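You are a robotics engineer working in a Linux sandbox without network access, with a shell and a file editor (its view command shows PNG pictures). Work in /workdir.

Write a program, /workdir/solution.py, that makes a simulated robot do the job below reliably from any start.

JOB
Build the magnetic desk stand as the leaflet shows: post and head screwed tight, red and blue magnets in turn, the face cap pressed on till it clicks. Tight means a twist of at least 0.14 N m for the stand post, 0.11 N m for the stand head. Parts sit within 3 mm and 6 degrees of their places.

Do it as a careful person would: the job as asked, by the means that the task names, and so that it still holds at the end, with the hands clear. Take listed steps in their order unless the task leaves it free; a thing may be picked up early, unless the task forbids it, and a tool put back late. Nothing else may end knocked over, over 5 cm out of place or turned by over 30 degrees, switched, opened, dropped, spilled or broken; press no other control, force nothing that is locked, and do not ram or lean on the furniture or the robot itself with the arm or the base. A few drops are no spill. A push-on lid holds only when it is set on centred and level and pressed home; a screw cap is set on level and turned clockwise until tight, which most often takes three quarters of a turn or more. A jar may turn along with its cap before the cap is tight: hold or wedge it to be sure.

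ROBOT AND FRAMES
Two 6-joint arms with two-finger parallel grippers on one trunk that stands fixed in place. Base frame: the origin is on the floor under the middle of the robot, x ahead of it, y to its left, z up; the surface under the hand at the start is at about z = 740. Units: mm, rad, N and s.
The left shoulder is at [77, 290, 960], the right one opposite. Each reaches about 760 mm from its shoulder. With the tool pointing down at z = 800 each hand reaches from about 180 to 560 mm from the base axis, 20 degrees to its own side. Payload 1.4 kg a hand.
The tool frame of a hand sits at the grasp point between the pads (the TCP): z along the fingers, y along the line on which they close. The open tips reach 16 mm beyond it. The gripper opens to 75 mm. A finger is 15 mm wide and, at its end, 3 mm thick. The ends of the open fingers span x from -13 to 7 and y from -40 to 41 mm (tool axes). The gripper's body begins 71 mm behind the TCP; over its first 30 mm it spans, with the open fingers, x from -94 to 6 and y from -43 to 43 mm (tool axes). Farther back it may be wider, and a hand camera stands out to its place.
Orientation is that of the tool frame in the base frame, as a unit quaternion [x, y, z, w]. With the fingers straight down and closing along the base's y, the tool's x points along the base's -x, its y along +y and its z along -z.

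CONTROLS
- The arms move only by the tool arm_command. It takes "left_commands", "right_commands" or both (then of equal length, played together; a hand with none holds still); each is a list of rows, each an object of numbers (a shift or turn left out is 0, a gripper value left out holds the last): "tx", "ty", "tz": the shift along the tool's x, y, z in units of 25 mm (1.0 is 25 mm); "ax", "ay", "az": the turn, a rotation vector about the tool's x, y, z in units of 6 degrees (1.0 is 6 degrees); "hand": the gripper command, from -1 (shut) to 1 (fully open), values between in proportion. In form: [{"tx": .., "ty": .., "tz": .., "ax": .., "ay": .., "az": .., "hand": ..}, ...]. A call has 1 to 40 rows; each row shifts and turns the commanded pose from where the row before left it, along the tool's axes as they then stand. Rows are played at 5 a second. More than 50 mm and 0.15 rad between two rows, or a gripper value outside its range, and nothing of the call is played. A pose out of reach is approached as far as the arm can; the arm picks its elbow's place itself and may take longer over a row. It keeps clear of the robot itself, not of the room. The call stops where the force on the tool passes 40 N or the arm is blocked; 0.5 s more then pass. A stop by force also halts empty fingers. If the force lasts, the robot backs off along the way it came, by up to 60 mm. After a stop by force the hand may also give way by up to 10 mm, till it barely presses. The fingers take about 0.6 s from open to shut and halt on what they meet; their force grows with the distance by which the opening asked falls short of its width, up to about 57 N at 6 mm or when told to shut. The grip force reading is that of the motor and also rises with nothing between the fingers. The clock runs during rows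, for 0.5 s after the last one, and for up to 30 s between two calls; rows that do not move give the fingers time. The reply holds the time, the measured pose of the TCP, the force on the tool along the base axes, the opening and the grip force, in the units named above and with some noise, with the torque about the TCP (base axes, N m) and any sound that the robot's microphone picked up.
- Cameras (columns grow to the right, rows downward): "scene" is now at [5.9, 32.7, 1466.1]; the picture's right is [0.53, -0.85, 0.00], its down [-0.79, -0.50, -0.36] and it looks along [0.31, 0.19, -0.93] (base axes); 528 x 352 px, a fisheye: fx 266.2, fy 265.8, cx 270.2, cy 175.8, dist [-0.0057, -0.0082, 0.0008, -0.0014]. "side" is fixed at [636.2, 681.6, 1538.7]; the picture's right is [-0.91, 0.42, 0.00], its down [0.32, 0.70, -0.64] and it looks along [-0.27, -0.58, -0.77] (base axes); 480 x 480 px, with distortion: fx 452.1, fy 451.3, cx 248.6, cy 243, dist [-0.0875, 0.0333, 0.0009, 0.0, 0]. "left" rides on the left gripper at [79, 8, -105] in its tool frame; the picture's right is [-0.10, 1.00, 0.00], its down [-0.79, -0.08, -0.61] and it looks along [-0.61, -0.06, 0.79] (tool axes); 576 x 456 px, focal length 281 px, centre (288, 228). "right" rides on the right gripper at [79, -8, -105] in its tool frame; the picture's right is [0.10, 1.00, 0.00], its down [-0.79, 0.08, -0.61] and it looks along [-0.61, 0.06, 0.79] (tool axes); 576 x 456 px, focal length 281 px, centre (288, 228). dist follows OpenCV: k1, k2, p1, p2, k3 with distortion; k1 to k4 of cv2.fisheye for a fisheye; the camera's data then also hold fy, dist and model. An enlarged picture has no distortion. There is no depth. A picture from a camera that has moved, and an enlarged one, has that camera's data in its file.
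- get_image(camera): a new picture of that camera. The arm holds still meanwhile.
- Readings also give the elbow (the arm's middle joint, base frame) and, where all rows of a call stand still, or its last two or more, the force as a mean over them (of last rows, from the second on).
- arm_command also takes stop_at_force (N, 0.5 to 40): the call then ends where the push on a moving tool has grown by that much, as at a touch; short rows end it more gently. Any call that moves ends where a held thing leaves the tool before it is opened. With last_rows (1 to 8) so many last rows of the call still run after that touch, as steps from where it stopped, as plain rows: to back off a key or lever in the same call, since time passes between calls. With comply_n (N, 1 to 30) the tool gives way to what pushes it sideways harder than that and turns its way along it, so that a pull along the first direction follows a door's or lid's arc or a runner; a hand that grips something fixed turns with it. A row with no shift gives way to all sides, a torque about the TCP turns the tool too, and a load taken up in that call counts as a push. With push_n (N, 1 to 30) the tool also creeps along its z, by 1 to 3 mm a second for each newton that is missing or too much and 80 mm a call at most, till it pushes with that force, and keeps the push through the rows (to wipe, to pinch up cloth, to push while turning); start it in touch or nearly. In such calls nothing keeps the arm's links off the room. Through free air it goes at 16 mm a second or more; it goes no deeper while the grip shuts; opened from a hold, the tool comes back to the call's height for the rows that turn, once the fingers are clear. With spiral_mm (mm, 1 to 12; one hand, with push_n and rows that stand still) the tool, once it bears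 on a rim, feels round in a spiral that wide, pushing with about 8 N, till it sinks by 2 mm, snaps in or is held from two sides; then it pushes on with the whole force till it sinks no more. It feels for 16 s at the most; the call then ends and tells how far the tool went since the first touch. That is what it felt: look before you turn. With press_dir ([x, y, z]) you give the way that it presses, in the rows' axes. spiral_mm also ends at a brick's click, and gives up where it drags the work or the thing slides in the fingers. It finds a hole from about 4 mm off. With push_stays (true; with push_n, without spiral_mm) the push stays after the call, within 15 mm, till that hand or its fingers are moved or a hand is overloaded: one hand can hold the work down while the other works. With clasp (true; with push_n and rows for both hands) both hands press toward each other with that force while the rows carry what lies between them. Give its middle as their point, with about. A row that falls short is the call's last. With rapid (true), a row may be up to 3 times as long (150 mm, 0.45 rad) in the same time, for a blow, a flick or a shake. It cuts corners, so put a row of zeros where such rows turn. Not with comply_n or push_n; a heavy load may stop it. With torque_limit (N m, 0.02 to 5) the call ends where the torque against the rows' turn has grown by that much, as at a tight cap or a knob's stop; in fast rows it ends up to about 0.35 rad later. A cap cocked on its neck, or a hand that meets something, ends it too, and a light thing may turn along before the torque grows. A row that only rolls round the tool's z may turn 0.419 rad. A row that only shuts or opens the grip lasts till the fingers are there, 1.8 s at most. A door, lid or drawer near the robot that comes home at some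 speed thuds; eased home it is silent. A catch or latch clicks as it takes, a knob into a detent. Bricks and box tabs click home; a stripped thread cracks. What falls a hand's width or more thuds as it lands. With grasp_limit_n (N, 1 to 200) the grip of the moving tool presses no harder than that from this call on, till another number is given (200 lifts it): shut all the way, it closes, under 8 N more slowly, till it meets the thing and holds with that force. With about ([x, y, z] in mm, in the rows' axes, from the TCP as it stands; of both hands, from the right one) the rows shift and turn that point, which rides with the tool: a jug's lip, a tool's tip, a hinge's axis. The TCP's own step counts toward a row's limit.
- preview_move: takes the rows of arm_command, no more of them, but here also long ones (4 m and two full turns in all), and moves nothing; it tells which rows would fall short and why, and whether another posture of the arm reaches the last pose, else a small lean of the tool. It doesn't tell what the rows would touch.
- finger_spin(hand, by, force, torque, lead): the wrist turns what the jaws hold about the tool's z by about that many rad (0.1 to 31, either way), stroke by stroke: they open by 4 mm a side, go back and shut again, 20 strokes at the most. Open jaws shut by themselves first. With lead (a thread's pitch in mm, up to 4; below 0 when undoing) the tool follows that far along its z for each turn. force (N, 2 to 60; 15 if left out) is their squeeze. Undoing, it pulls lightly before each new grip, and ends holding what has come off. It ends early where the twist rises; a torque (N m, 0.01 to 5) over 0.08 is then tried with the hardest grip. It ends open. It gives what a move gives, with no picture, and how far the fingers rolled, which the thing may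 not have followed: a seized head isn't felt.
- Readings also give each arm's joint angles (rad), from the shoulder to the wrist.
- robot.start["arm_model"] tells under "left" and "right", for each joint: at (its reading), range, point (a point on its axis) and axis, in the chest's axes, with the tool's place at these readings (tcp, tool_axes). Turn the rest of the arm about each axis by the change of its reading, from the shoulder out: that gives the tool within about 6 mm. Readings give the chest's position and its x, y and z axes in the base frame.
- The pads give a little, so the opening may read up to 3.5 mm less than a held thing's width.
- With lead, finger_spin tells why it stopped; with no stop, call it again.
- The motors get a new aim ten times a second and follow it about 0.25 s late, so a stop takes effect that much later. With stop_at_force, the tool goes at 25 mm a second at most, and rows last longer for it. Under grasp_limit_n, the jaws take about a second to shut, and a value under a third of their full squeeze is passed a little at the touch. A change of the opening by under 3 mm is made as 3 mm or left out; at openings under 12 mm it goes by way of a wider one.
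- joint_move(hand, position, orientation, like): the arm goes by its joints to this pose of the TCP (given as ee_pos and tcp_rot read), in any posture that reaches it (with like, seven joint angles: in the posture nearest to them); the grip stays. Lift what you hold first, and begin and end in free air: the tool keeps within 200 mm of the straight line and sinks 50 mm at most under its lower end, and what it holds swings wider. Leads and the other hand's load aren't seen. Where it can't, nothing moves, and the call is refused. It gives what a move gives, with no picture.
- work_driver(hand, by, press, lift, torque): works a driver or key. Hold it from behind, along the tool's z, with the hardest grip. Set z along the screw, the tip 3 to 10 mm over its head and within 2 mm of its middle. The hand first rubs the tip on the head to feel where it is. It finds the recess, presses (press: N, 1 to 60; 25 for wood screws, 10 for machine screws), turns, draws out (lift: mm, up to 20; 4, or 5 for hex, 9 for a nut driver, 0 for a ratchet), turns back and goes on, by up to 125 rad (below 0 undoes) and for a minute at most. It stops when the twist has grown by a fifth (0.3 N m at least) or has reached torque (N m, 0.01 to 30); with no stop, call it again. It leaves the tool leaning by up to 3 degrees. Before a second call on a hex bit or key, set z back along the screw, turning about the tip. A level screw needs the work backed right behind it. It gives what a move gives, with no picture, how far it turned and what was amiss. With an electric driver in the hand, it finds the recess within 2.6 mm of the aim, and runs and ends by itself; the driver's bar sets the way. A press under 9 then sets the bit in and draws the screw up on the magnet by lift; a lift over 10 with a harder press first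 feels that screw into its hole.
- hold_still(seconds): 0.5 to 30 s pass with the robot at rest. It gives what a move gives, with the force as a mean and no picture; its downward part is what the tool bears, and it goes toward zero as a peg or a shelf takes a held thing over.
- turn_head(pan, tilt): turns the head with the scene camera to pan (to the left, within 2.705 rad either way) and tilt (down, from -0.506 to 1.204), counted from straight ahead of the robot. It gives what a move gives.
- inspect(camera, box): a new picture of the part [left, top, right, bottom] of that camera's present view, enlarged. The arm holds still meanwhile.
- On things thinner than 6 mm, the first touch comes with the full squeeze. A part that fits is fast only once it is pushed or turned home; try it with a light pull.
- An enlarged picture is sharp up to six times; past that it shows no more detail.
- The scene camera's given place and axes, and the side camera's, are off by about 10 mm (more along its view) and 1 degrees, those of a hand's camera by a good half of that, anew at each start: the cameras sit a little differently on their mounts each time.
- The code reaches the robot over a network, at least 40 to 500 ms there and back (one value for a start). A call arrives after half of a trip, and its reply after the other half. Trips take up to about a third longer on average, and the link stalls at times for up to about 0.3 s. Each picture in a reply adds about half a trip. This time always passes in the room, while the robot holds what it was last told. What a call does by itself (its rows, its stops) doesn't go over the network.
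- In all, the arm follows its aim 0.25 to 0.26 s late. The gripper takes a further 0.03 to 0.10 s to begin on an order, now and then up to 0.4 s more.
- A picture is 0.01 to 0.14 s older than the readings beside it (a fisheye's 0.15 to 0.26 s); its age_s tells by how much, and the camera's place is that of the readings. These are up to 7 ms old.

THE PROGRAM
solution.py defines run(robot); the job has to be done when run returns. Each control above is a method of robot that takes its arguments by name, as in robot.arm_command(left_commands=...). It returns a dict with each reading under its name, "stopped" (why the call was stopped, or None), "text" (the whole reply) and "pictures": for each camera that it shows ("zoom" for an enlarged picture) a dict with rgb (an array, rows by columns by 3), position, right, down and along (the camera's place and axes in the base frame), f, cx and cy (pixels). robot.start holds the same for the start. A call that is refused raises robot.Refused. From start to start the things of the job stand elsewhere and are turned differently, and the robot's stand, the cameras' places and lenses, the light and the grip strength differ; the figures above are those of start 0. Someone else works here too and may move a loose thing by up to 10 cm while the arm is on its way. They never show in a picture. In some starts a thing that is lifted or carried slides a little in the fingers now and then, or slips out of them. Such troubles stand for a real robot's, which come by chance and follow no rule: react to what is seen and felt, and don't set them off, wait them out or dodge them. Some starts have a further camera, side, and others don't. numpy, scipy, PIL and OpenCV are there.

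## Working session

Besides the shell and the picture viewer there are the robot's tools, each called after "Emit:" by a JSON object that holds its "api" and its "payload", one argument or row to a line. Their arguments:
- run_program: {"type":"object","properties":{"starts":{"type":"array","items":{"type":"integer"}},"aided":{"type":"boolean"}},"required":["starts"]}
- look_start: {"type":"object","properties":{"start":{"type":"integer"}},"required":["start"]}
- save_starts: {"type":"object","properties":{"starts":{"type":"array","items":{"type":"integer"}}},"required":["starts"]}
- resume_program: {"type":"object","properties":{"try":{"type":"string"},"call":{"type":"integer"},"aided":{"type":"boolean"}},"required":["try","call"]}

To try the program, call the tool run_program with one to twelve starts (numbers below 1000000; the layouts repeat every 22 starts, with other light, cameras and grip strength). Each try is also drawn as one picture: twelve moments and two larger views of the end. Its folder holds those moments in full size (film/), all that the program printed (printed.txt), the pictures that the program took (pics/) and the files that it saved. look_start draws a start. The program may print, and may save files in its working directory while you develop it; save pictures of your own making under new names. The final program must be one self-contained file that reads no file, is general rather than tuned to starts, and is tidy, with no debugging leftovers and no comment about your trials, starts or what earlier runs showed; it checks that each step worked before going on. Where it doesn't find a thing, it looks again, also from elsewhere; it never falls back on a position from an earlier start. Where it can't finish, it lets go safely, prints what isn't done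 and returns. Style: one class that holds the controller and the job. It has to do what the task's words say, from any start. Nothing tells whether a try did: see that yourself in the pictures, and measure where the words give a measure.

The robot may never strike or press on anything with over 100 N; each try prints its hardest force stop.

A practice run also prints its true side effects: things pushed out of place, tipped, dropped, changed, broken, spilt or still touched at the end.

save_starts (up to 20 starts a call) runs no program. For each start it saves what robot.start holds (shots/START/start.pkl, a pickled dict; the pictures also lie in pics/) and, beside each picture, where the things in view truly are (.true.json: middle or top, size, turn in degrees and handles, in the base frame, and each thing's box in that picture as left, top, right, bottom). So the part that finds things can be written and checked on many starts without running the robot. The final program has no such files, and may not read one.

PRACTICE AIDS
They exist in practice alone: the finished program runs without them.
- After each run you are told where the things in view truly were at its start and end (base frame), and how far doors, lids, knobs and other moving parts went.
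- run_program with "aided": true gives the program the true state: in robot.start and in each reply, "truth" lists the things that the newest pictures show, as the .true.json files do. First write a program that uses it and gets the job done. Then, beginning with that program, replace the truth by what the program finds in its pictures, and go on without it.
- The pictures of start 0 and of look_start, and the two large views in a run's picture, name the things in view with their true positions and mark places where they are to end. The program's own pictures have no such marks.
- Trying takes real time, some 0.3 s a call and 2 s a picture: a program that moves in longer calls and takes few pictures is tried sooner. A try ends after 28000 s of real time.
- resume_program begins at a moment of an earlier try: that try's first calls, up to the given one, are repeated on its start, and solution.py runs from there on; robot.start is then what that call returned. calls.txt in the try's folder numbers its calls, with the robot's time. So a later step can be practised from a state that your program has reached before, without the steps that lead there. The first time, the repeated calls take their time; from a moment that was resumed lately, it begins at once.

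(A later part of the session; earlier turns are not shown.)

View /workdir/v/m.png

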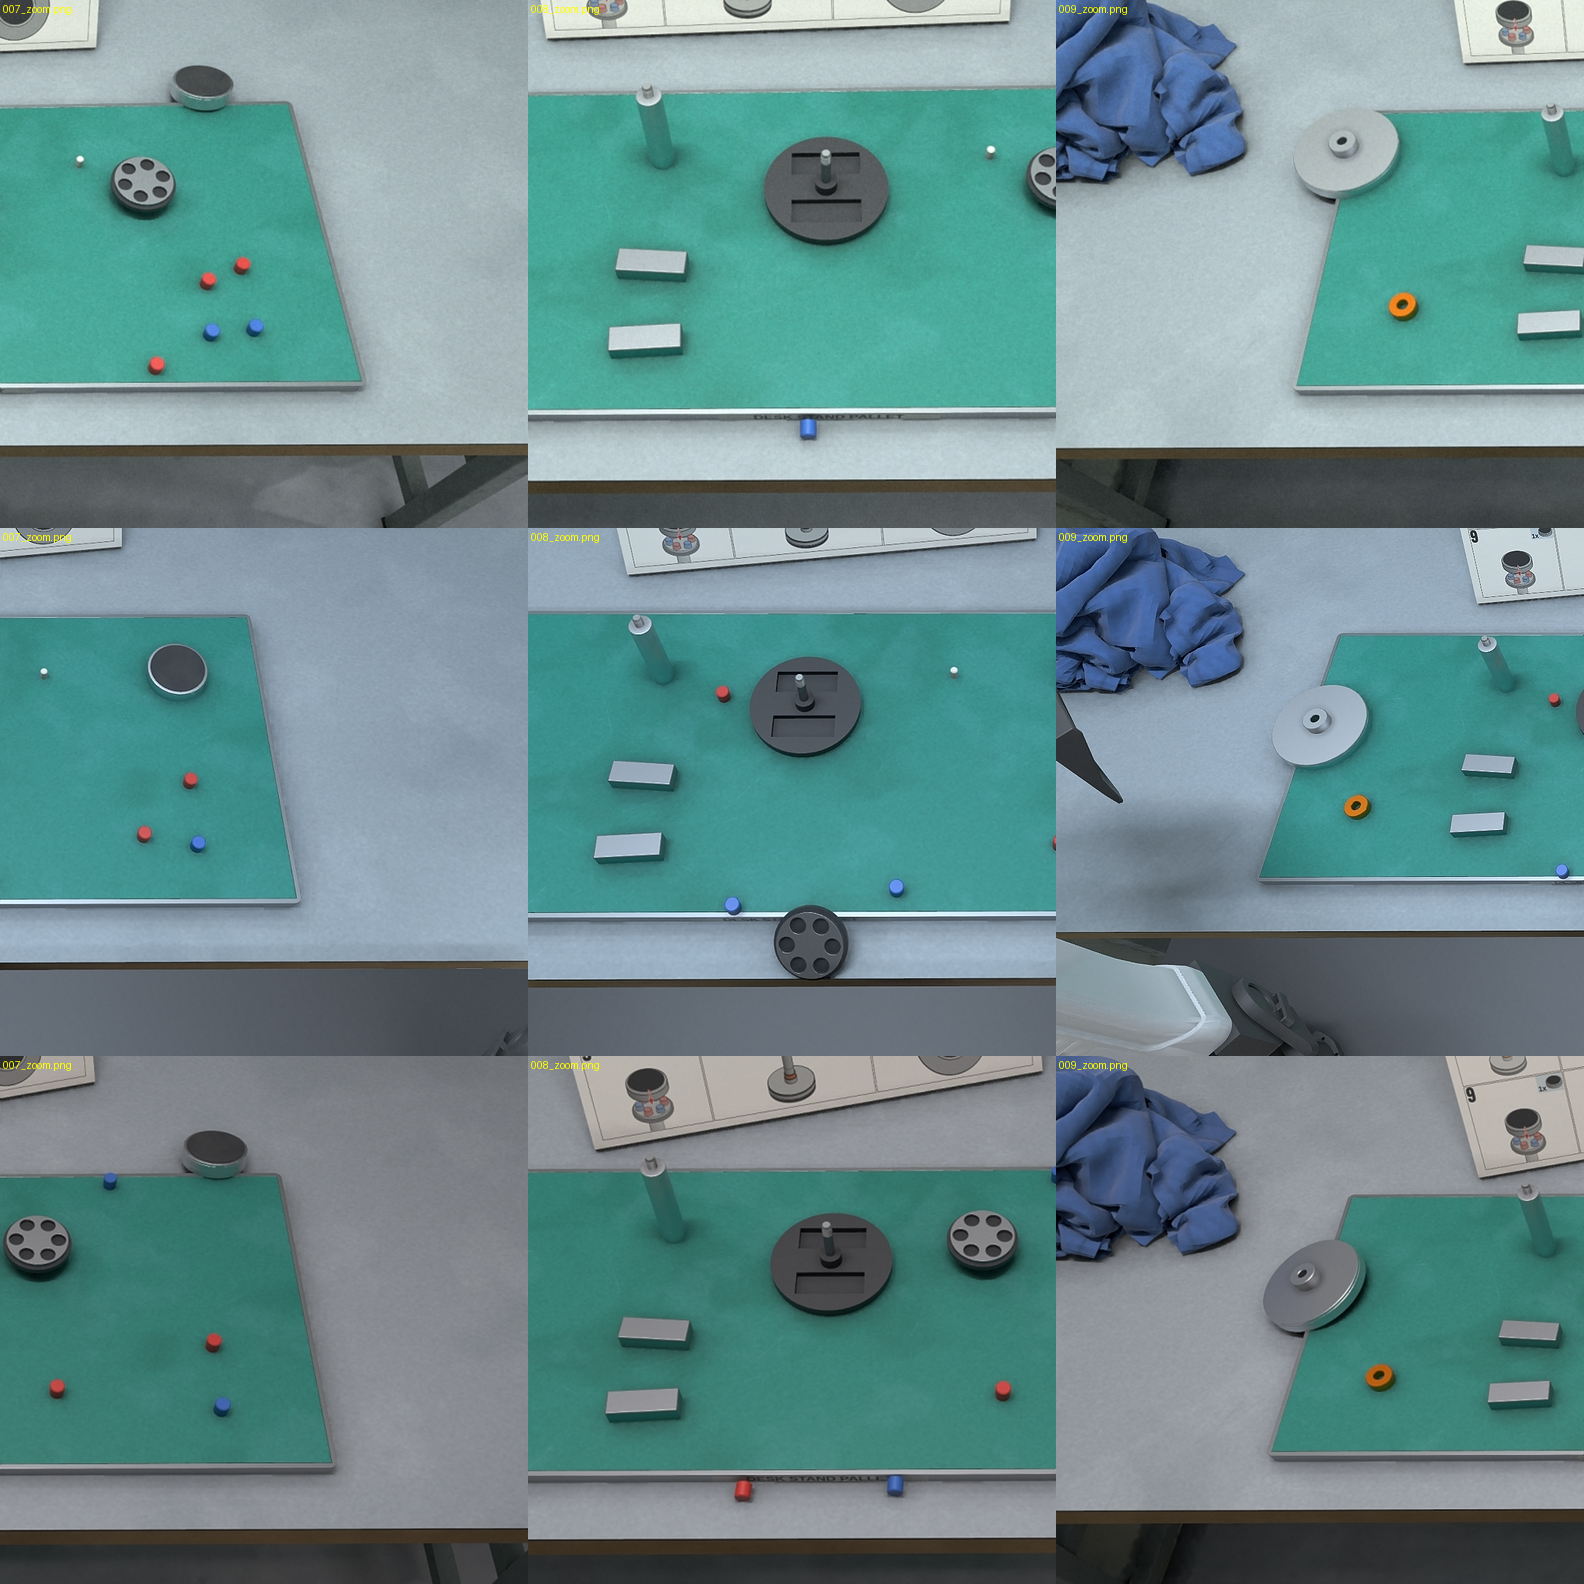

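```bash
cd /workdir && ls . src dev tools runs && wc -l src/* dev/* tools/*
```

```text
.:
__pycache__
build.sh
dev
pics
runs
shots
solution.py
src
start0
tools
v

dev:
kin.py
mini.py
t_survey.py

runs:
003_start6
004_start6
005_start0
006_start0
007_start3
008_start1
008_start7
009_start0
009_start15
010_start11
010_start12
010_start14
010_start15
010_start17
010_start2
010_start22
010_start5
010_start6
010_start8

src:
00_head.py
10_geom.py
20_arm.py
30_ctrl.py

tools:
camerr.py
m1.py
m2.py
m3.py
m4.py
m5.py
m6.py
mont.py
plot.py
shapefit.py
truth.py
vis.py
   23 src/00_head.py
  280 src/10_geom.py
   61 src/20_arm.py
   83 src/30_ctrl.py
   25 dev/kin.py
   19 dev/mini.py
   23 dev/t_survey.py
   26 tools/camerr.py
   27 tools/m1.py
   13 tools/m2.py
   11 tools/m3.py
   30 tools/m4.py
   29 tools/m5.py
   14 tools/m6.py
   13 tools/mont.py
   11 tools/plot.py
   34 tools/shapefit.py
    7 tools/truth.py
   14 tools/vis.py
  743 total
```

```bash
cd /workdir && cat src/00_head.py src/10_geom.py src/20_arm.py src/30_ctrl.py build.sh
```

```text
"""Builds the magnetic desk stand with two soft arms, steered by their hand cameras."""
import itertools
import math

import cv2
import numpy as np
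from scipy.spatial import ConvexHull
from scipy.spatial.transform import Rotation

DEG = math.pi / 180
UP = np.array([0.0, 0.0, 1.0])

# The arm (mm, rad). Joints: base, shoulder, elbow, wrist pitch, wrist swing, roll.
SIDE = {"left": 1, "right": -1}
UPPER_ARM, FOREARM, WRIST, TOOL = 264.0, (245.0, 60.0), 73.6, np.array([44.0, 0.0, 166.75])
JOINT_LOW = np.array([-2.0, -1.0, 0.45, -1.5, -1.45, -2.03])
JOINT_HIGH = np.array([2.0, 1.9, 2.75, 1.5, 1.45, 2.03])
DEAD_BAND = np.array([0.3, 1.3, 0.65, 0.65, 0.65, 0.75]) * DEG
STIFFNESS = np.array([80.0, 80.0, 80.0, 10.0, 10.0, 10.0])        # N m / rad
ARM_SPREAD = np.r_[12, 12, 7, np.array([0.8, 0.8, 2, 3, 3, 4, 3, 4, 0.7, 0.7, 0.7]) * DEG,
                   1, 1, 1, np.array([0.6, 0.6, 0.6]) * DEG]

EDGE_WEIGHT = 0.25        # worth of one edge point, in 1 / px^2

# ---------------------------------------------------------------- geometry

def unit(v):
    v = np.asarray(v, float)
    return v / (np.linalg.norm(v, axis=-1, keepdims=True) + 1e-12)


def rot_x(a):
    c, s = math.cos(a), math.sin(a)
    return np.array([[1, 0, 0], [0, c, -s], [0, s, c]])


def rot_y(a):
    c, s = math.cos(a), math.sin(a)
    return np.array([[c, 0, s], [0, 1, 0], [-s, 0, c]])


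def rot_z(a):
    c, s = math.cos(a), math.sin(a)
    return np.array([[c, -s, 0], [s, c, 0], [0, 0, 1]])


def rot_exp(w):
    return cv2.Rodrigues(np.asarray(w, float).reshape(3, 1))[0]


def rot_log(R):
    return Rotation.from_matrix(R).as_rotvec()


def rot_between(a, b):
    """The shortest turn that takes direction a to direction b."""
    a, b = unit(a), unit(b)
    axis = np.cross(a, b)
    return rot_exp(unit(axis) * math.atan2(np.linalg.norm(axis), a @ b))


def frame(p=(0, 0, 0), R=None):
    T = np.eye(4)
    T[:3, 3] = p
    if R is not None:
        T[:3, :3] = R
    return T


def inverse(T):
    return frame(-T[:3, :3].T @ T[:3, 3], T[:3, :3].T)


def apply(T, points):
    return np.asarray(points, float) @ T[:3, :3].T + T[:3, 3]


def nudged(T, xi):
    """T shifted by xi[:3] and turned by xi[3:], both along its own axes."""
    return T @ frame(xi[:3], rot_exp(xi[3:]))


def offset(A, B):
    """The xi with nudged(A, xi) == B."""
    D = inverse(A) @ B
    return np.r_[D[:3, 3], rot_log(D[:3, :3])]


def shifted(T, d):
    return frame(T[:3, 3] + d, T[:3, :3])


def turned(T, R, about):
    return frame(about + R @ (T[:3, 3] - about), R @ T[:3, :3])


def heading(v):
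    return math.atan2(v[1], v[0])


def wrap(a, period=2 * math.pi):
    return (a + period / 2) % period - period / 2


def tilt_of(T):
    return math.acos(min(1.0, max(-1.0, T[2, 2])))


# ---------------------------------------------------------------- shapes and their edges

def prism(r, z0, z1, x=0.0, y=0.0):
    """An upright cylinder as half-spaces n.p <= d."""
    a = np.arange(24) * math.pi / 12
    n = np.c_[np.cos(a), np.sin(a), 0 * a]
    return np.r_[np.c_[n, 0.985 * r - 0.1 + n @ (x, y, 0)], [[0, 0, 1, z1 - 0.1], [0, 0, -1, -z0 - 0.1]]]


def hull(points):
    planes = np.unique(ConvexHull(points).equations.round(6), axis=0)
    return planes * (1, 1, 1, -1)


def corners(lo, hi):
    return np.array(list(itertools.product(*zip(lo, hi))), float)


def rectangle(a, b, z, x=0.0):
    c = [(x - a, -b, z), (x + a, -b, z), (x + a, b, z), (x - a, b, z)]
    return [(c[i], c[(i + 1) % 4]) for i in range(4)]


def placed(solids, T):
    out = []
    for s in solids:
        n = s[:, :3] @ T[:3, :3].T
        out.append(np.c_[n, s[:, 3] + n @ T[:3, 3]])
    return out


def hidden(points, eye, solids):
    """Which points have one of the convex solids between them and the eye."""
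    out = np.zeros(len(points), bool)
    for s in solids:
        room = s[:, 3] - points @ s[:, :3].T
        rate = (eye - points) @ s[:, :3].T
        t = room / np.where(np.abs(rate) < 1e-9, 1e-9, rate)
        enter = np.maximum(np.where(rate < 0, t, -np.inf).max(1), 0)
        leave = np.minimum(np.where(rate >= 0, t, np.inf).min(1), 1)
        out |= leave > enter
    return out


def outline(shape, eye, step):
    """Points and tangents of a shape's edges as seen from eye (all in the shape's axes)."""
    points, tangents = [], []
    for x, y, z, r in shape.get("circles", ()):
        n = int(np.clip(2 * math.pi * r / step, 16, 120))
        a = (np.arange(n) + 0.5) * 2 * math.pi / n
        points.append(np.c_[x + r * np.cos(a), y + r * np.sin(a), z + 0 * a])
        tangents.append(np.c_[-np.sin(a), np.cos(a), 0 * a])
    lines = list(shape.get("lines", ()))
    for r, z0, z1 in shape.get("walls", ()):
        far = math.hypot(eye[0], eye[1])
        if far > 1.2 * r:
            for side in (-1, 1):
                a = heading(eye) + side * math.acos(r / far)
                lines.append(((r * math.cos(a), r * math.sin(a), z0), (r * math.cos(a), r * math.sin(a), z1)))
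    for a, b in lines:
        a, b = np.array(a, float), np.array(b, float)
        n = int(np.clip(np.linalg.norm(b - a) / step, 2, 40))
        points.append(a + np.outer((np.arange(n) + 0.5) / n, b - a))
        tangents.append(np.tile(unit(b - a), (n, 1)))
    return np.vstack(points), np.vstack(tangents)


def project(view, points):
    q = (np.asarray(points, float) - view["pose"][:3, 3]) @ view["pose"][:3, :3]
    return q[..., :2] / np.maximum(q[..., 2:], 1e-3) * view["f"] + view["centre"]


def sight(view, pixels):
    """Unit rays through pixels, in the base frame."""
    d = (np.asarray(pixels, float) - view["centre"]) / view["f"]
    return unit(np.concatenate([d, np.ones(d.shape[:-1] + (1,))], -1) @ view["pose"][:3, :3].T)


def on_level(view, pixels, z):
    eye, d = view["pose"][:3, 3], sight(view, pixels)
    return eye + d * ((z - eye[2]) / np.minimum(d[..., 2:], -1e-3))


def make_view(picture, pose):
    lab = cv2.cvtColor(picture["rgb"].astype(np.float32) / 255, cv2.COLOR_RGB2Lab)
    lab = cv2.GaussianBlur(lab, (0, 0), 0.9)
    grain = float(np.median(np.linalg.norm(lab[:, 2:] - lab[:, :-2], axis=2))) / 2
    return {"rgb": picture["rgb"], "lab": lab, "grain": max(grain, 0.12), "pose": pose, "f": picture["f"],
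            "centre": np.array([picture["cx"], picture["cy"]]) - 0.5, "screens": []}


def seen_edges(view, shape, T, spacing=5.0):
    """The edge points of a shape at pose T that the view should show, with their normals in the picture."""
    eye = view["pose"][:3, 3]
    own_eye = apply(inverse(T), eye)
    points, tangents = outline(shape, own_eye, spacing * np.linalg.norm(own_eye) / view["f"])
    world = apply(T, points)
    px = project(view, world)
    along = project(view, apply(T, points + 0.1 * tangents)) - px
    height, width = view["lab"].shape[:2]
    keep = (px > 4).all(1) & (px < (width - 5, height - 5)).all(1)
    keep &= ~hidden(points, own_eye, shape.get("solids", ())) & ~hidden(world, eye, view["screens"])
    along = unit(along[keep])
    return points[keep], px[keep], np.c_[-along[:, 1], along[:, 0]]


def probe_edges(view, px, normals, reach):
    """For each point, the step along its normal to the likeliest edge, and how clear that edge is (0 to 1)."""
    s = np.arange(-math.ceil(reach) - 2, math.ceil(reach) + 3, dtype=np.float32)
    along = np.c_[normals[:, 1], -normals[:, 0]]
    profile = 0
    for side in (-1.5, 0, 1.5):
        grid = ((px + side * along)[:, None] + normals[:, None] * s[:, None]).astype(np.float32)
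        profile = profile + cv2.remap(view["lab"], grid, None, cv2.INTER_LINEAR, borderMode=cv2.BORDER_REPLICATE)
    slope = np.linalg.norm(profile[:, 2:] - profile[:, :-2], axis=2) / 6
    before, mid, after = slope[:, :-2], slope[:, 1:-1], slope[:, 2:]
    peak = (mid >= before) & (mid > after)
    at = s[2:-2] + 0.5 * (before - after) / np.minimum(before - 2 * mid + after, -1e-6) * peak
    clear = peak * mid ** 2 / (mid ** 2 + (4 * view["grain"]) ** 2)
    best = np.argmax(clear * mid ** 0.3 * np.exp(-(at / reach) ** 2), axis=1)
    rows = np.arange(len(px))
    return at[rows, best], clear[rows, best]


def fit_shape(view, shape, T, prior, reaches=(10, 6, 4, 2.5, 2)):
    """Pull a shape's edges onto the picture's edges.

    prior is (pose, information) about the shape's own axes. Returns the pose, the information
    that the picture alone gives, and the share of the edges that were found."""
    info, share = np.zeros((6, 6)), 0.0
    for reach in reaches:
        points, px, normals = seen_edges(view, shape, T)
        if len(points) < 12:
            return T, np.zeros((6, 6)), 0.0
        step, clear = probe_edges(view, px, normals, reach)
        goal = px + normals * step[:, None]
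        for _ in range(3):
            px = project(view, apply(T, points))
            miss = ((goal - px) * normals).sum(1)
            moves = [project(view, apply(nudged(T, 1e-4 * e), points)) - px for e in np.eye(6)]
            J = np.stack([(m * normals).sum(1) for m in moves], 1) / 1e-4
            weight = clear / (1 + (miss / (0.3 * reach)) ** 2) ** 2 * EDGE_WEIGHT
            info = J.T @ (J * weight[:, None])
            pull = J.T @ (weight * miss) + prior[1] @ offset(T, prior[0])
            T = nudged(T, np.linalg.solve(info + prior[1], pull))
        share = float(np.mean(clear * np.exp(-(miss / 1.5) ** 2)))
    return T, info, share


def edge_maps(view, slack):
    """For 12 directions, how clear an edge across that direction lies within slack pixels."""
    if "edges" not in view:
        gx, gy = (cv2.Sobel(view["lab"], cv2.CV_32F, i, 1 - i, scale=1 / 8) for i in (1, 0))
        xx, xy, yy = (gx * gx).sum(2), (gx * gy).sum(2), (gy * gy).sum(2)
        view["edges"] = []
        for a in np.arange(12) * math.pi / 12:
            c, s = math.cos(a), math.sin(a)
            across = np.maximum(c * c * xx + 2 * c * s * xy + s * s * yy, 0)
            power = np.maximum(np.sqrt(across) - 2 * np.sqrt(np.maximum(xx + yy - across, 0)), 0)
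            power = cv2.GaussianBlur(power, (0, 0), 1.0) ** 2
            view["edges"].append(power / (power + (3 * view["grain"]) ** 2))
    disc = cv2.getStructuringElement(cv2.MORPH_ELLIPSE, (2 * slack + 1, 2 * slack + 1))
    return np.stack([cv2.GaussianBlur(cv2.dilate(m, disc), (0, 0), 0.5 * slack) for m in view["edges"]])


def scan_shape(view, shape, poses, shifts, slack, count):
    """Try each pose at each shift; returns the best few distinct ones."""
    maps = edge_maps(view, slack)
    height, width = maps.shape[1:]
    found = []
    for T in poses:
        points, _, normals = seen_edges(view, shape, T, spacing=9.0)
        if len(points) < 8:
            continue
        bins = np.round(np.arctan2(normals[:, 1], normals[:, 0]) * 12 / math.pi).astype(int) % 12
        px = np.round(project(view, apply(T, points) + shifts[:, None])).astype(int)
        score = maps[bins, px[..., 1].clip(0, height - 1), px[..., 0].clip(0, width - 1)].mean(1)
        middle = px.mean(1)
        for _ in range(count):
            i = int(np.argmax(score))
            found.append((score[i], shifted(T, shifts[i])))
            score[np.linalg.norm(middle - middle[i], axis=1) < 3 * slack] = -1
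    return [T for _, T in sorted(found, key=lambda f: -f[0])[:count]]


def spread(*sigmas):
    """An information matrix from six spreads: three in mm, three in degrees."""
    return np.diag(np.r_[sigmas[:3], np.radians(sigmas[3:])] ** -2.0)


def lattice(half, step):
    """Shifts on a grid of the given half-widths and steps along x, y and z."""
    axes = [np.arange(-int(h / s), int(h / s) + 1) * s for h, s in zip(half, np.broadcast_to(step, 3))]
    return np.stack(np.meshgrid(*axes), -1).reshape(-1, 3)


# ---------------------------------------------------------------- the arm

def chain(hand, a):
    """The tool pose and the six joint axes (points, directions) at joint angles a."""
    base = np.array([60.0, 300.0 * SIDE[hand], 960.0])
    R0 = rot_z(a[0])
    shoulder = base + 20 * R0[:, 0]
    elbow = shoulder + R0 @ rot_y(a[1]) @ (0, 0, UPPER_ARM)
    wrist = elbow + R0 @ rot_y(a[1] + a[2]) @ (-FOREARM[1], 0, FOREARM[0])
    R3 = R0 @ rot_y(a[1] + a[2] + a[3])
    knuckle = wrist + WRIST * R3[:, 2]
    R = R3 @ rot_x(-a[4]) @ rot_z(a[5])
    points = np.array([base, shoulder, elbow, wrist, knuckle, knuckle])
    axes = np.array([R0[:, 2], R0[:, 1], R0[:, 1], R0[:, 1], -R3[:, 0], R[:, 2]])
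    return frame(knuckle + R @ TOOL, R), points, axes


def forward(hand, a):
    return chain(hand, a)[0]


def jacobian(hand, a, point=None):
    """How a point on the tool shifts (mm) and the tool turns (rad) with each joint."""
    T, points, axes = chain(hand, a)
    return np.r_[np.cross(axes, (T[:3, 3] if point is None else point) - points).T, axes.T]


def backward(hand, T):
    """The joint angles for tool pose T, or None where the arm is too short."""
    R = T[:3, :3]
    w = T[:3, 3] - R @ TOOL - (60, 300 * SIDE[hand], 960)
    a0 = heading(w)
    local = rot_z(-a0) @ R
    a4 = math.asin(np.clip(local[1, 2], -1, 1))
    pitch = math.atan2(local[0, 2], local[2, 2]) % (2 * math.pi)
    a5 = heading((rot_y(pitch) @ rot_x(-a4)).T @ local[:, 0])
    out = math.hypot(w[0], w[1]) - 20 - WRIST * math.sin(pitch)
    up = w[2] - WRIST * math.cos(pitch)
    fore = math.hypot(*FOREARM)
    c = (out * out + up * up - UPPER_ARM ** 2 - fore ** 2) / (2 * UPPER_ARM * fore)
    if abs(c) >= 1:
        return None
    bend = math.acos(c)
    a1 = math.atan2(out, up) - math.atan2(fore * math.sin(bend), UPPER_ARM + fore * c)
    a2 = bend + math.atan2(FOREARM[1], FOREARM[0])
    return np.array([a0, a1, a2, pitch - a1 - a2, a4, a5])


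def true_pose(hand, a, x):
    """The tool pose at read angles a, given the arm's errors x: base, joint zeros, sag and hand."""
    _, points, _ = chain(hand, a)
    out = (points[4] - points[1:4]) @ rot_z(a[0])[:, 0] / 500
    T = forward(hand, a + x[5:11] + np.r_[0, x[11:14] * out, 0, 0])
    return nudged(shifted(turned(T, rot_exp((x[3], x[4], 0)), points[0]), x[:3]), x[14:20])


def tool_axes(yaw, pitch):
    """The tool with its pads closing level, facing along yaw, its tips leaning forward by pitch."""
    return rot_z(yaw) @ np.diag([-1.0, 1.0, -1.0]) @ rot_y(-pitch)


class Trouble(Exception):
    """A step did not work out."""


class DeskStandJob:
    def __init__(self, robot):
        self.robot = robot
        self.now = robot.start
        self.aim = {hand: self.angles(hand) for hand in SIDE}
        self.band = {hand: DEAD_BAND.copy() for hand in SIDE}
        self.errors = {hand: np.zeros(len(ARM_SPREAD)) for hand in SIDE}
        self.sightings = {hand: [] for hand in SIDE}
        self.lens = {hand: inverse(self.read_pose(hand)) @ self.given_pose(robot.start["pictures"][hand])
                     for hand in SIDE}
        self.held = {hand: None for hand in SIDE}

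    # ------------------------------------------------------------ readings

    def read_pose(self, hand):
        return frame(self.now[hand + "_ee_pos"], Rotation.from_quat(self.now[hand + "_tcp_rot"]).as_matrix())

    @staticmethod
    def given_pose(picture):
        u, _, v = np.linalg.svd(np.array([picture["right"], picture["down"], picture["along"]], float).T)
        return frame(picture["position"], u @ v)

    def angles(self, hand):
        """The joint angles, made finer with the tool's pose, since all readings are rounded."""
        q, s = self.now[hand + "_joint angles"], SIDE[hand]
        a = np.array([-s * q[0], q[1], q[3], q[4], s * (q[5] - math.pi / 2), -s * q[6]])
        T, read = forward(hand, a), self.read_pose(hand)
        weight = np.r_[[1 / 0.08] * 3, [1 / 0.001] * 3]
        J = jacobian(hand, a) * weight[:, None]
        miss = np.r_[read[:3, 3] - T[:3, 3], rot_log(read[:3, :3] @ T[:3, :3].T)] * weight
        return a + np.linalg.solve(J.T @ J + np.eye(6) / 0.0006 ** 2, J.T @ miss)

    def tool(self, hand):
        return true_pose(hand, self.angles(hand), self.errors[hand])

    def opening(self, hand):
        return self.now[hand + "_gripper_width"]

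    def solve(self, hand, T, margin=0.0):
        """The angles to be read when the tool truly stands at T, or None."""
        goal = T
        for _ in range(4):
            a = backward(hand, goal)
            if a is None:
                return None
            goal = T @ inverse(true_pose(hand, a, self.errors[hand])) @ goal
        return a if np.all(a > JOINT_LOW + margin) and np.all(a < JOINT_HIGH - margin) else None

    # ------------------------------------------------------------ moving

    def play(self, hand, aims, width=None, rest=0, **options):
        """Lead the motors through a list of joint aims, one row each unless a step is too long."""
        rows, last, pose = [], self.aim[hand], forward(hand, self.aim[hand])
        for aim in aims:
            xi = offset(pose, forward(hand, aim))
            n = max(1, math.ceil(max(np.linalg.norm(xi[:3]) / 40, np.linalg.norm(xi[3:]) / 0.13,
                                     np.abs(aim - last).max() / 0.16)))
            for k in range(1, n + 1):
                goal = forward(hand, last + (aim - last) * k / n)
                xi = offset(pose, goal)
                rows.append(dict(zip(("tx", "ty", "tz", "ax", "ay", "az"),
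                                     map(float, np.r_[xi[:3] / 25, xi[3:] / (6 * DEG)]))))
                pose = goal
            last = aim
        rows += [{"tx": 0.0} for _ in range(rest)]
        if width is not None:
            rows[0]["hand"] = float(np.clip(width / 37.55 - 1, -1, 1))
        self.aim[hand] = last
        for first in range(0, len(rows), 40):
            self.now = self.robot.arm_command(**{hand + "_commands": rows[first:first + 40]}, **options)

    # ------------------------------------------------------------ cameras

    def picture(self, camera, box=None):
        if box is None:
            return self.robot.get_image(camera=camera)["pictures"][camera]
        return self.robot.inspect(camera=camera, box=[int(round(b)) for b in box])["pictures"]["zoom"]

#!/bin/bash
# usage: build.sh [dev tail file]; without one builds the final program
cd /workdir
if [ -n "$1" ]; then cat src/[0-8]*.py "$@" > solution.py; else cat src/*.py > solution.py; fi
python3 -m py_compile solution.py
```

```bash
cd /workdir && cat dev/t_survey.py dev/mini.py tools/vis.py tools/shapefit.py tools/m3.py tools/truth.py tools/mont.py tools/plot.py; cat tools/m5.py tools/m6.py; ls runs/010_start11 runs/010_start11/pics
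```

```text
import pickle
def fish(p,P):
    T=DeskStandJob.given_pose(p);q=(np.array(P,float)-T[:3,3])@T[:3,:3]
    return cv2.fisheye.projectPoints(q.reshape(-1,1,3),np.zeros(3),np.zeros(3),np.array([[p['f'],0,p['cx']],[0,p['fy'],p['cy']],[0,0,1.]]),np.array(p['dist'],float))[0].reshape(-1,2)
def run(robot):
    j=DeskStandJob(robot);log={'start':robot.start}
    for h in SIDE:
        j.play(h,[backward(h,frame((208,476*SIDE[h],980),tool_axes(SIDE[h]*50*DEG,0)))],rest=2)
    j.now=robot.turn_head(pan=0,tilt=1.0)
    robot.hold_still(seconds=0.5)
    p=j.picture('scene');log['scene']=p
    c=np.array([t['centre'] for t in robot.start['truth'] if t['name']=='desk stand pallet'][0])
    log['tiles']=[]
    for dy in(-290,0,290):
        u=fish(p,[c+[dx,dy+e,0] for dx in(-230,260) for e in(-170,170)]);m=(u.min(0)+u.max(0))/2;half=(u.max(0)-u.min(0)).max()/2
        log['tiles'].append(j.picture('scene',[*(m-half),*(m+half)]))
    log['tips']=[]
    for h in SIDE:
        for w in (16,44,70):
            j.play(h,[backward(h,frame(c+[-70,60*SIDE[h]+(-110 if h=='right' else 0),130],tool_axes(-SIDE[h]*20*DEG,0)))],width=w,rest=5)
            log['tips'].append((h,j.opening(h),j.lens[h],j.picture(h,[288-25-w,160,288+25+w,260])))
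        j.play(h,[backward(h,frame((208,476*SIDE[h],980),tool_axes(SIDE[h]*50*DEG,0)))])
    pickle.dump(log,open('log.pkl','wb'))
import numpy as np, pickle, os
from scipy.spatial.transform import Rotation as Ro
np.set_printoptions(precision=2,suppress=True,linewidth=200)
def pose(r,h):
    T=np.eye(4);T[:3,:3]=Ro.from_quat(r[h+'_tcp_rot']).as_matrix();T[:3,3]=r[h+'_ee_pos'];return T
def mk(p,yaw=0,pitch=0,roll=0):
    T=np.eye(4);T[:3,:3]=Ro.from_euler('z',yaw,degrees=True).as_matrix()@np.diag([-1.,1,-1])@Ro.from_euler('YX',[-pitch,roll],degrees=True).as_matrix();T[:3,3]=p;return T
def rows(A,B,step=30,turn=0.12,hand=None):
    d=B[:3,3]-A[:3,3];w=Ro.from_matrix(A[:3,:3].T@B[:3,:3]).as_rotvec()
    n=max(1,int(np.ceil(max(np.linalg.norm(d)/step,np.linalg.norm(w)/turn))))
    out=[]
    for i in range(n):
        R=A[:3,:3]@Ro.from_rotvec(w*i/n).as_matrix();t=R.T@d/n/25;a=np.degrees(w/n)/6
        o=dict(tx=t[0],ty=t[1],tz=t[2],ax=a[0],ay=a[1],az=a[2])
        if hand is not None:o['hand']=hand
        out.append({k:float(v) for k,v in o.items()})
    return out
def err(A,B):
    return B[:3,3]-A[:3,3],np.degrees(Ro.from_matrix(B[:3,:3]@A[:3,:3].T).as_rotvec())
import sys,pickle,glob,os
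sys.path.insert(0,'/workdir/tools')
for f in sorted(glob.glob('/workdir/src/[0-2]*.py')): exec(compile(open(f).read(),f,'exec'))
from mont import mont
from truth import truth
np.set_printoptions(precision=2,suppress=True,linewidth=200)
def campose(c): 
    U,_,V=np.linalg.svd(np.array([c['right'],c['down'],c['along']]).T);return frame(c['position'],U@V)
def draw(view,items,scale=1,crop=None):
    im=cv2.resize(view['rgb'],None,fx=scale,fy=scale,interpolation=cv2.INTER_CUBIC).copy()
    for (shape,T),col in zip(items,[(255,0,255),(255,255,0),(0,255,255),(255,128,0)]*5):
        _,px,_=seen_edges(view,shape,T,7)
        for p in px: cv2.circle(im,tuple(np.round(((p+.5)*scale-.5)*16).astype(int)),10,col,-1,cv2.LINE_AA,4)
    return im
from vis import *
def shapefit(make,P,free,views,Ts,reaches=(6,4,3,2,2,2),verbose=True):
    """joint fit of shape parameters and one pose per view"""
    P=dict(P);Ts=list(Ts)
    for reach in reaches:
        data=[]
        for v,T in zip(views,Ts):
            sh=make(**P);eye=apply(inverse(T),v['pose'][:3,3]);step=4*np.linalg.norm(eye)/v['f']
            pts,px,n=seen_edges(v,sh,T,4);st,cl=probe_edges(v,px,n,reach);goal=px+n*st[:,None]
            allp,_=outline(sh,eye,step);idx=np.array([np.argmin(((allp-p)**2).sum(1)) for p in pts])
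            D=[]
            for k in free:
                for e in(1e-5,-1e-5):
                    q,_=outline(make(**{**P,k:P[k]+e}),eye,step)
                    if len(q)==len(allp):break
                D.append((q-allp)[idx]/e)
            data.append((pts,np.array(D),goal,n,cl))
        def res(x):
            out=[x[:len(free)]/3,(x[len(free):].reshape(-1,6)*[.01,.01,.01,.5,.5,3]).ravel()]
            for i,(v,T,(pts,D,goal,n,cl)) in enumerate(zip(views,Ts,data)):
                p=pts+np.tensordot(x[:len(free)],D,1)
                out.append(((project(v,apply(nudged(T,x[len(free)+6*i:][:6]),p))-goal)*n).sum(1)*np.sqrt(cl))
            return np.concatenate(out)
        r=least_squares(res,np.zeros(len(free)+6*len(views)),loss='cauchy',f_scale=.25*reach,x_scale='jac',max_nfev=30)
        for k,d in zip(free,r.x):P[k]+=d
        Ts=[nudged(T,r.x[len(free)+6*i:][:6]) for i,T in enumerate(Ts)]
    if verbose:print({k:round(float(v),2) for k,v in P.items()},'med',np.median(np.abs(r.fun)).round(2))
    return P,Ts
def locate(v,sh,T0,yaws=(0,),half=20):
    poses=[T0@frame(R=rot_z(np.radians(y))) for y in yaws]
    mm=np.linalg.norm(T0[:3,3]-v['pose'][:3,3])/v['f']
    c=scan_shape(v,sh,poses,lattice((half,half,10),(4*mm,4*mm,5)),4,6)
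    R=[fit_shape(v,sh,T,(T,spread(10,10,10,4,4,10)),(14,10,8,6,4,3,2)) for T in c]
    return max(R,key=lambda r:r[2])
from shapefit import *
def foot(h=8,px=23,pa=10.75,pb=27.75,br=8.9,bh=18,sr=4,tr=3.1):
    return dict(circles=[(0,0,h,50),(0,0,0,50),(0,0,bh,br),(0,0,h,br),(0,0,56,tr)],walls=[(sr,bh,55),(br,h,bh)],lines=rectangle(pa,pb,h,px)+rectangle(pa,pb,h,-px),solids=[prism(50,0,h),prism(br,h,bh),prism(sr,bh,55)])
out=[]
for f in sorted(glob.glob('runs/009*/log.pkl')):
    F,L=pickle.load(open(f,'rb'));R=pickle.load(open(f.replace('log','fit'),'rb'));D=[]
    for l,r in zip(L,R):
        v=make_view(l[3],campose(l[3]));T,I,s=fit_shape(v,foot(),r[0],(r[0],spread(10,10,10,4,4,10)))
        D.append(dict(tag=l[0],h=l[1],r=l[2],cmd=l[4],cam=v['pose'],rel=inverse(v['pose'])@T,info=I,share=s))
    out.append((F,D))
pickle.dump(out,open('v/cal.pkl','wb'))
import json,glob,os
def truth(s):
    th={}
    for f in glob.glob(f'/workdir/shots/{s}/pics/*.true.json'):
        for t in json.load(open(f))['things']:
            th[(t['name'],tuple(t.get('centre',t.get('top',[0]))))]=t
    return [t for k,t in sorted(th.items())]
import sys,glob
from PIL import Image,ImageDraw
def mont(files,cols=3,w=576,out='/workdir/v/m.png'):
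    ims=[Image.open(f).convert('RGB') if isinstance(f,str) else Image.fromarray(f) for f in files]
    ims=[i.resize((w,int(i.height*w/i.width)),Image.LANCZOS) if i.width!=w else i for i in ims]
    h=max(i.height for i in ims);n=len(ims)
    W=Image.new('RGB',(w*min(cols,n),h*((n+cols-1)//cols)))
    for k,i in enumerate(ims):
        if isinstance(files[k],str): ImageDraw.Draw(i).text((3,3),files[k].split('/')[-1],fill=(255,255,0))
        W.paste(i,((k%cols)*w,(k//cols)*h))
    W.save(out)
if __name__=='__main__':
    mont(sys.argv[3:],int(sys.argv[1]),int(sys.argv[2]))
import numpy as np,cv2
def panel(series,title='',w=600,h=300,cols=((255,0,0),(0,130,0),(0,0,255),(200,120,0),(150,0,150),(0,150,150))):
    im=np.full((h,w,3),255,np.uint8);S=[np.c_[np.arange(len(s)),s] if np.ndim(s)==1 else np.array(s) for s in series]
    A=np.vstack(S);lo,hi=np.nanmin(A,0),np.nanmax(A,0)+1e-9
    f=lambda p:np.c_[50+(p[:,0]-lo[0])/(hi[0]-lo[0])*(w-60),h-20-(p[:,1]-lo[1])/(hi[1]-lo[1])*(h-40)].astype(np.int32)
    for v in np.linspace(lo[1],hi[1],5):
        y=f(np.array([[lo[0],v]]))[0,1];cv2.line(im,(50,y),(w,y),(220,220,220));cv2.putText(im,'%.2f'%v,(0,y),0,.4,(0,0,0))
    for s,c in zip(S,cols):
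        cv2.polylines(im,[f(s)],False,c,1,cv2.LINE_AA)
        for p in f(s):cv2.circle(im,tuple(map(int,p)),2,c,-1)
    cv2.putText(im,title,(60,12),0,.45,(0,0,0));return im
exec(open('tools/m4.py').read().split('for F,D in')[0])
def fk2(h,a,x):
    T=frame((60,300*SIDE[h],960.));T=nudged(T,np.r_[x[0:3],x[3:5],0])
    T=T@frame(R=rot_z(a[0]))@frame((20+x[5],x[6],0),rot_x(x[7]))@frame(R=rot_y(a[1]))@frame((0,0,264+x[8]),rot_x(x[9])@rot_z(x[10]))@frame(R=rot_y(a[2]))@frame((-60,0,245+x[11]),rot_x(x[12])@rot_z(x[13]))@frame(R=rot_y(a[3]))@frame((0,0,73.6+x[14]),rot_z(x[15]))@frame(R=rot_x(-a[4]))@frame(R=rot_y(x[16]))@frame(R=rot_z(a[5]))@frame((44,0,166.75))
    return T
dg=np.radians(1)
for F,D in pickle.load(open('v/cal.pkl','rb')):
  for h in SIDE:
    S=[d for d in D if d['h']==h];W=frame((*F[:2],752))
    M=inverse(pose(S[0]['r'],h))@S[0]['cam'];prev=None
    for d in S:
        d['a']=ik(h,d['cam']@inverse(M));d['g']=grav(h,d['a']);d['lag']=d['cmd']-d['a']
        if d['tag']=='r' or d['tag']=='j0+1': d['dir']=np.sign(d['a']-prev['a']) if prev else np.zeros(6)
        else: d['dir']=prev['dir'].copy()
        if d['tag']!='r': d['dir'][int(d['tag'][1])]=-int(d['tag'][2:])
        prev=d
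    S=[d for d in S[1:] if d['share']>.5];am=np.mean([d['a'] for d in S],0)
    for mode in ('fp','fpg','fpk','fpgk'):
        def res(x,raw=False):
            o=[]
            for d in S:
                a=d['a']+x[:6]+x[12:18]*d['g']+x[18:24]*d['dir']+('g' in mode)*x[24:30]*(d['a']-am)
                e=offset(W,nudged(fk2(h,a,x[30:]*('k' in mode))@M,x[6:12])@d['rel'])
                o.append(np.r_[e[:3],np.degrees(e[3:])] if raw else e/np.r_[.5,.5,.5,np.radians([.2,.2,.2])])
            return np.array(o) if raw else np.r_[np.ravel(o),x/np.r_[[.05]*6,[4]*3,[.01]*3,[.003]*6,[.01]*6,[.02]*6,3,3,3,dg,dg,2,2,dg,2,dg,dg,2,dg,dg,2,dg,dg]]
        r=least_squares(res,np.zeros(47),loss='soft_l1',x_scale='jac',max_nfev=15);E=res(r.x,True);x=r.x
        print(F[:2],h,len(S),mode,'rms',np.sqrt((E**2).mean(0)),'flex',np.degrees(x[12:18]),'play',np.degrees(x[18:24]))
        if 'g' in mode:print('     gain%',x[24:30]*100)
        if 'k' in mode:print('     len',x[30:][[0,1,2,5,6,8,11,14]],'ang',np.degrees(x[30:][[3,4,7,9,10,12,13,15,16]]))
exec(open('tools/m4.py').read().split('for F,D in')[0])
def tau(h,a,F,M):
    O,A,_=chain(h,a);p=fk(h,a)[:3,3];return np.array([A[j]@(np.cross((p-O[j])/1000,F)+M) for j in range(6)])
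for f in sorted(glob.glob('runs/008*/log.pkl')):
    L=pickle.load(open(f,'rb'))[1:];lag=np.array([l[0]-l[1] for l in L]);t=np.array([tau('left',l[1],np.array(l[2]),np.array(l[3])) for l in L])
    print(np.array([np.r_[np.polyfit(lag[:,j],t[:,j],1),np.corrcoef(lag[:,j],t[:,j])[0,1]] for j in range(6)]).T)
for F,D in pickle.load(open('v/cal.pkl','rb')):
  for h in SIDE:
    S=[d for d in D if d['h']==h];a=[canon(h,d['r'][h+'_joint angles']) for d in S]
    lag=np.array([d['cmd']-q for d,q in zip(S,a)]);t=np.array([tau(h,q,np.array(d['r'][h+'_wrist_force']),np.array(d['r'][h+'_moment'])) for d,q in zip(S,a)])
    print(h,np.array([np.polyfit(lag[:,j],t[:,j],1) for j in range(6)]).T.ravel(),'lag',np.degrees(np.percentile(lag,[10,90],axis=0)).ravel())
for s in range(24):
    t={x['name']:x for x in truth(s)}
    if 'desk stand leaflet' in t: print(s,np.array(t['desk stand leaflet']['centre'])-t['desk stand pallet']['centre'],t['desk stand leaflet']['yaw'],t['desk stand leaflet']['size'],end=' | ')
runs/010_start11:
calls.txt
film
film.png
log.pkl
pics
printed.txt
solution.py

runs/010_start11/pics:
000_left.json
000_left.png
000_right.json
000_right.png
000_scene.json
000_scene.png
000_side.json
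000_side.png
006_scene.json
006_scene.png
007_zoom.json
007_zoom.png
008_zoom.json
008_zoom.png
009_zoom.json
009_zoom.png
011_zoom.json
011_zoom.png
014_zoom.json
014_zoom.png
016_zoom.json
016_zoom.png
020_zoom.json
020_zoom.png
023_zoom.json
023_zoom.png
025_zoom.json
025_zoom.png
```

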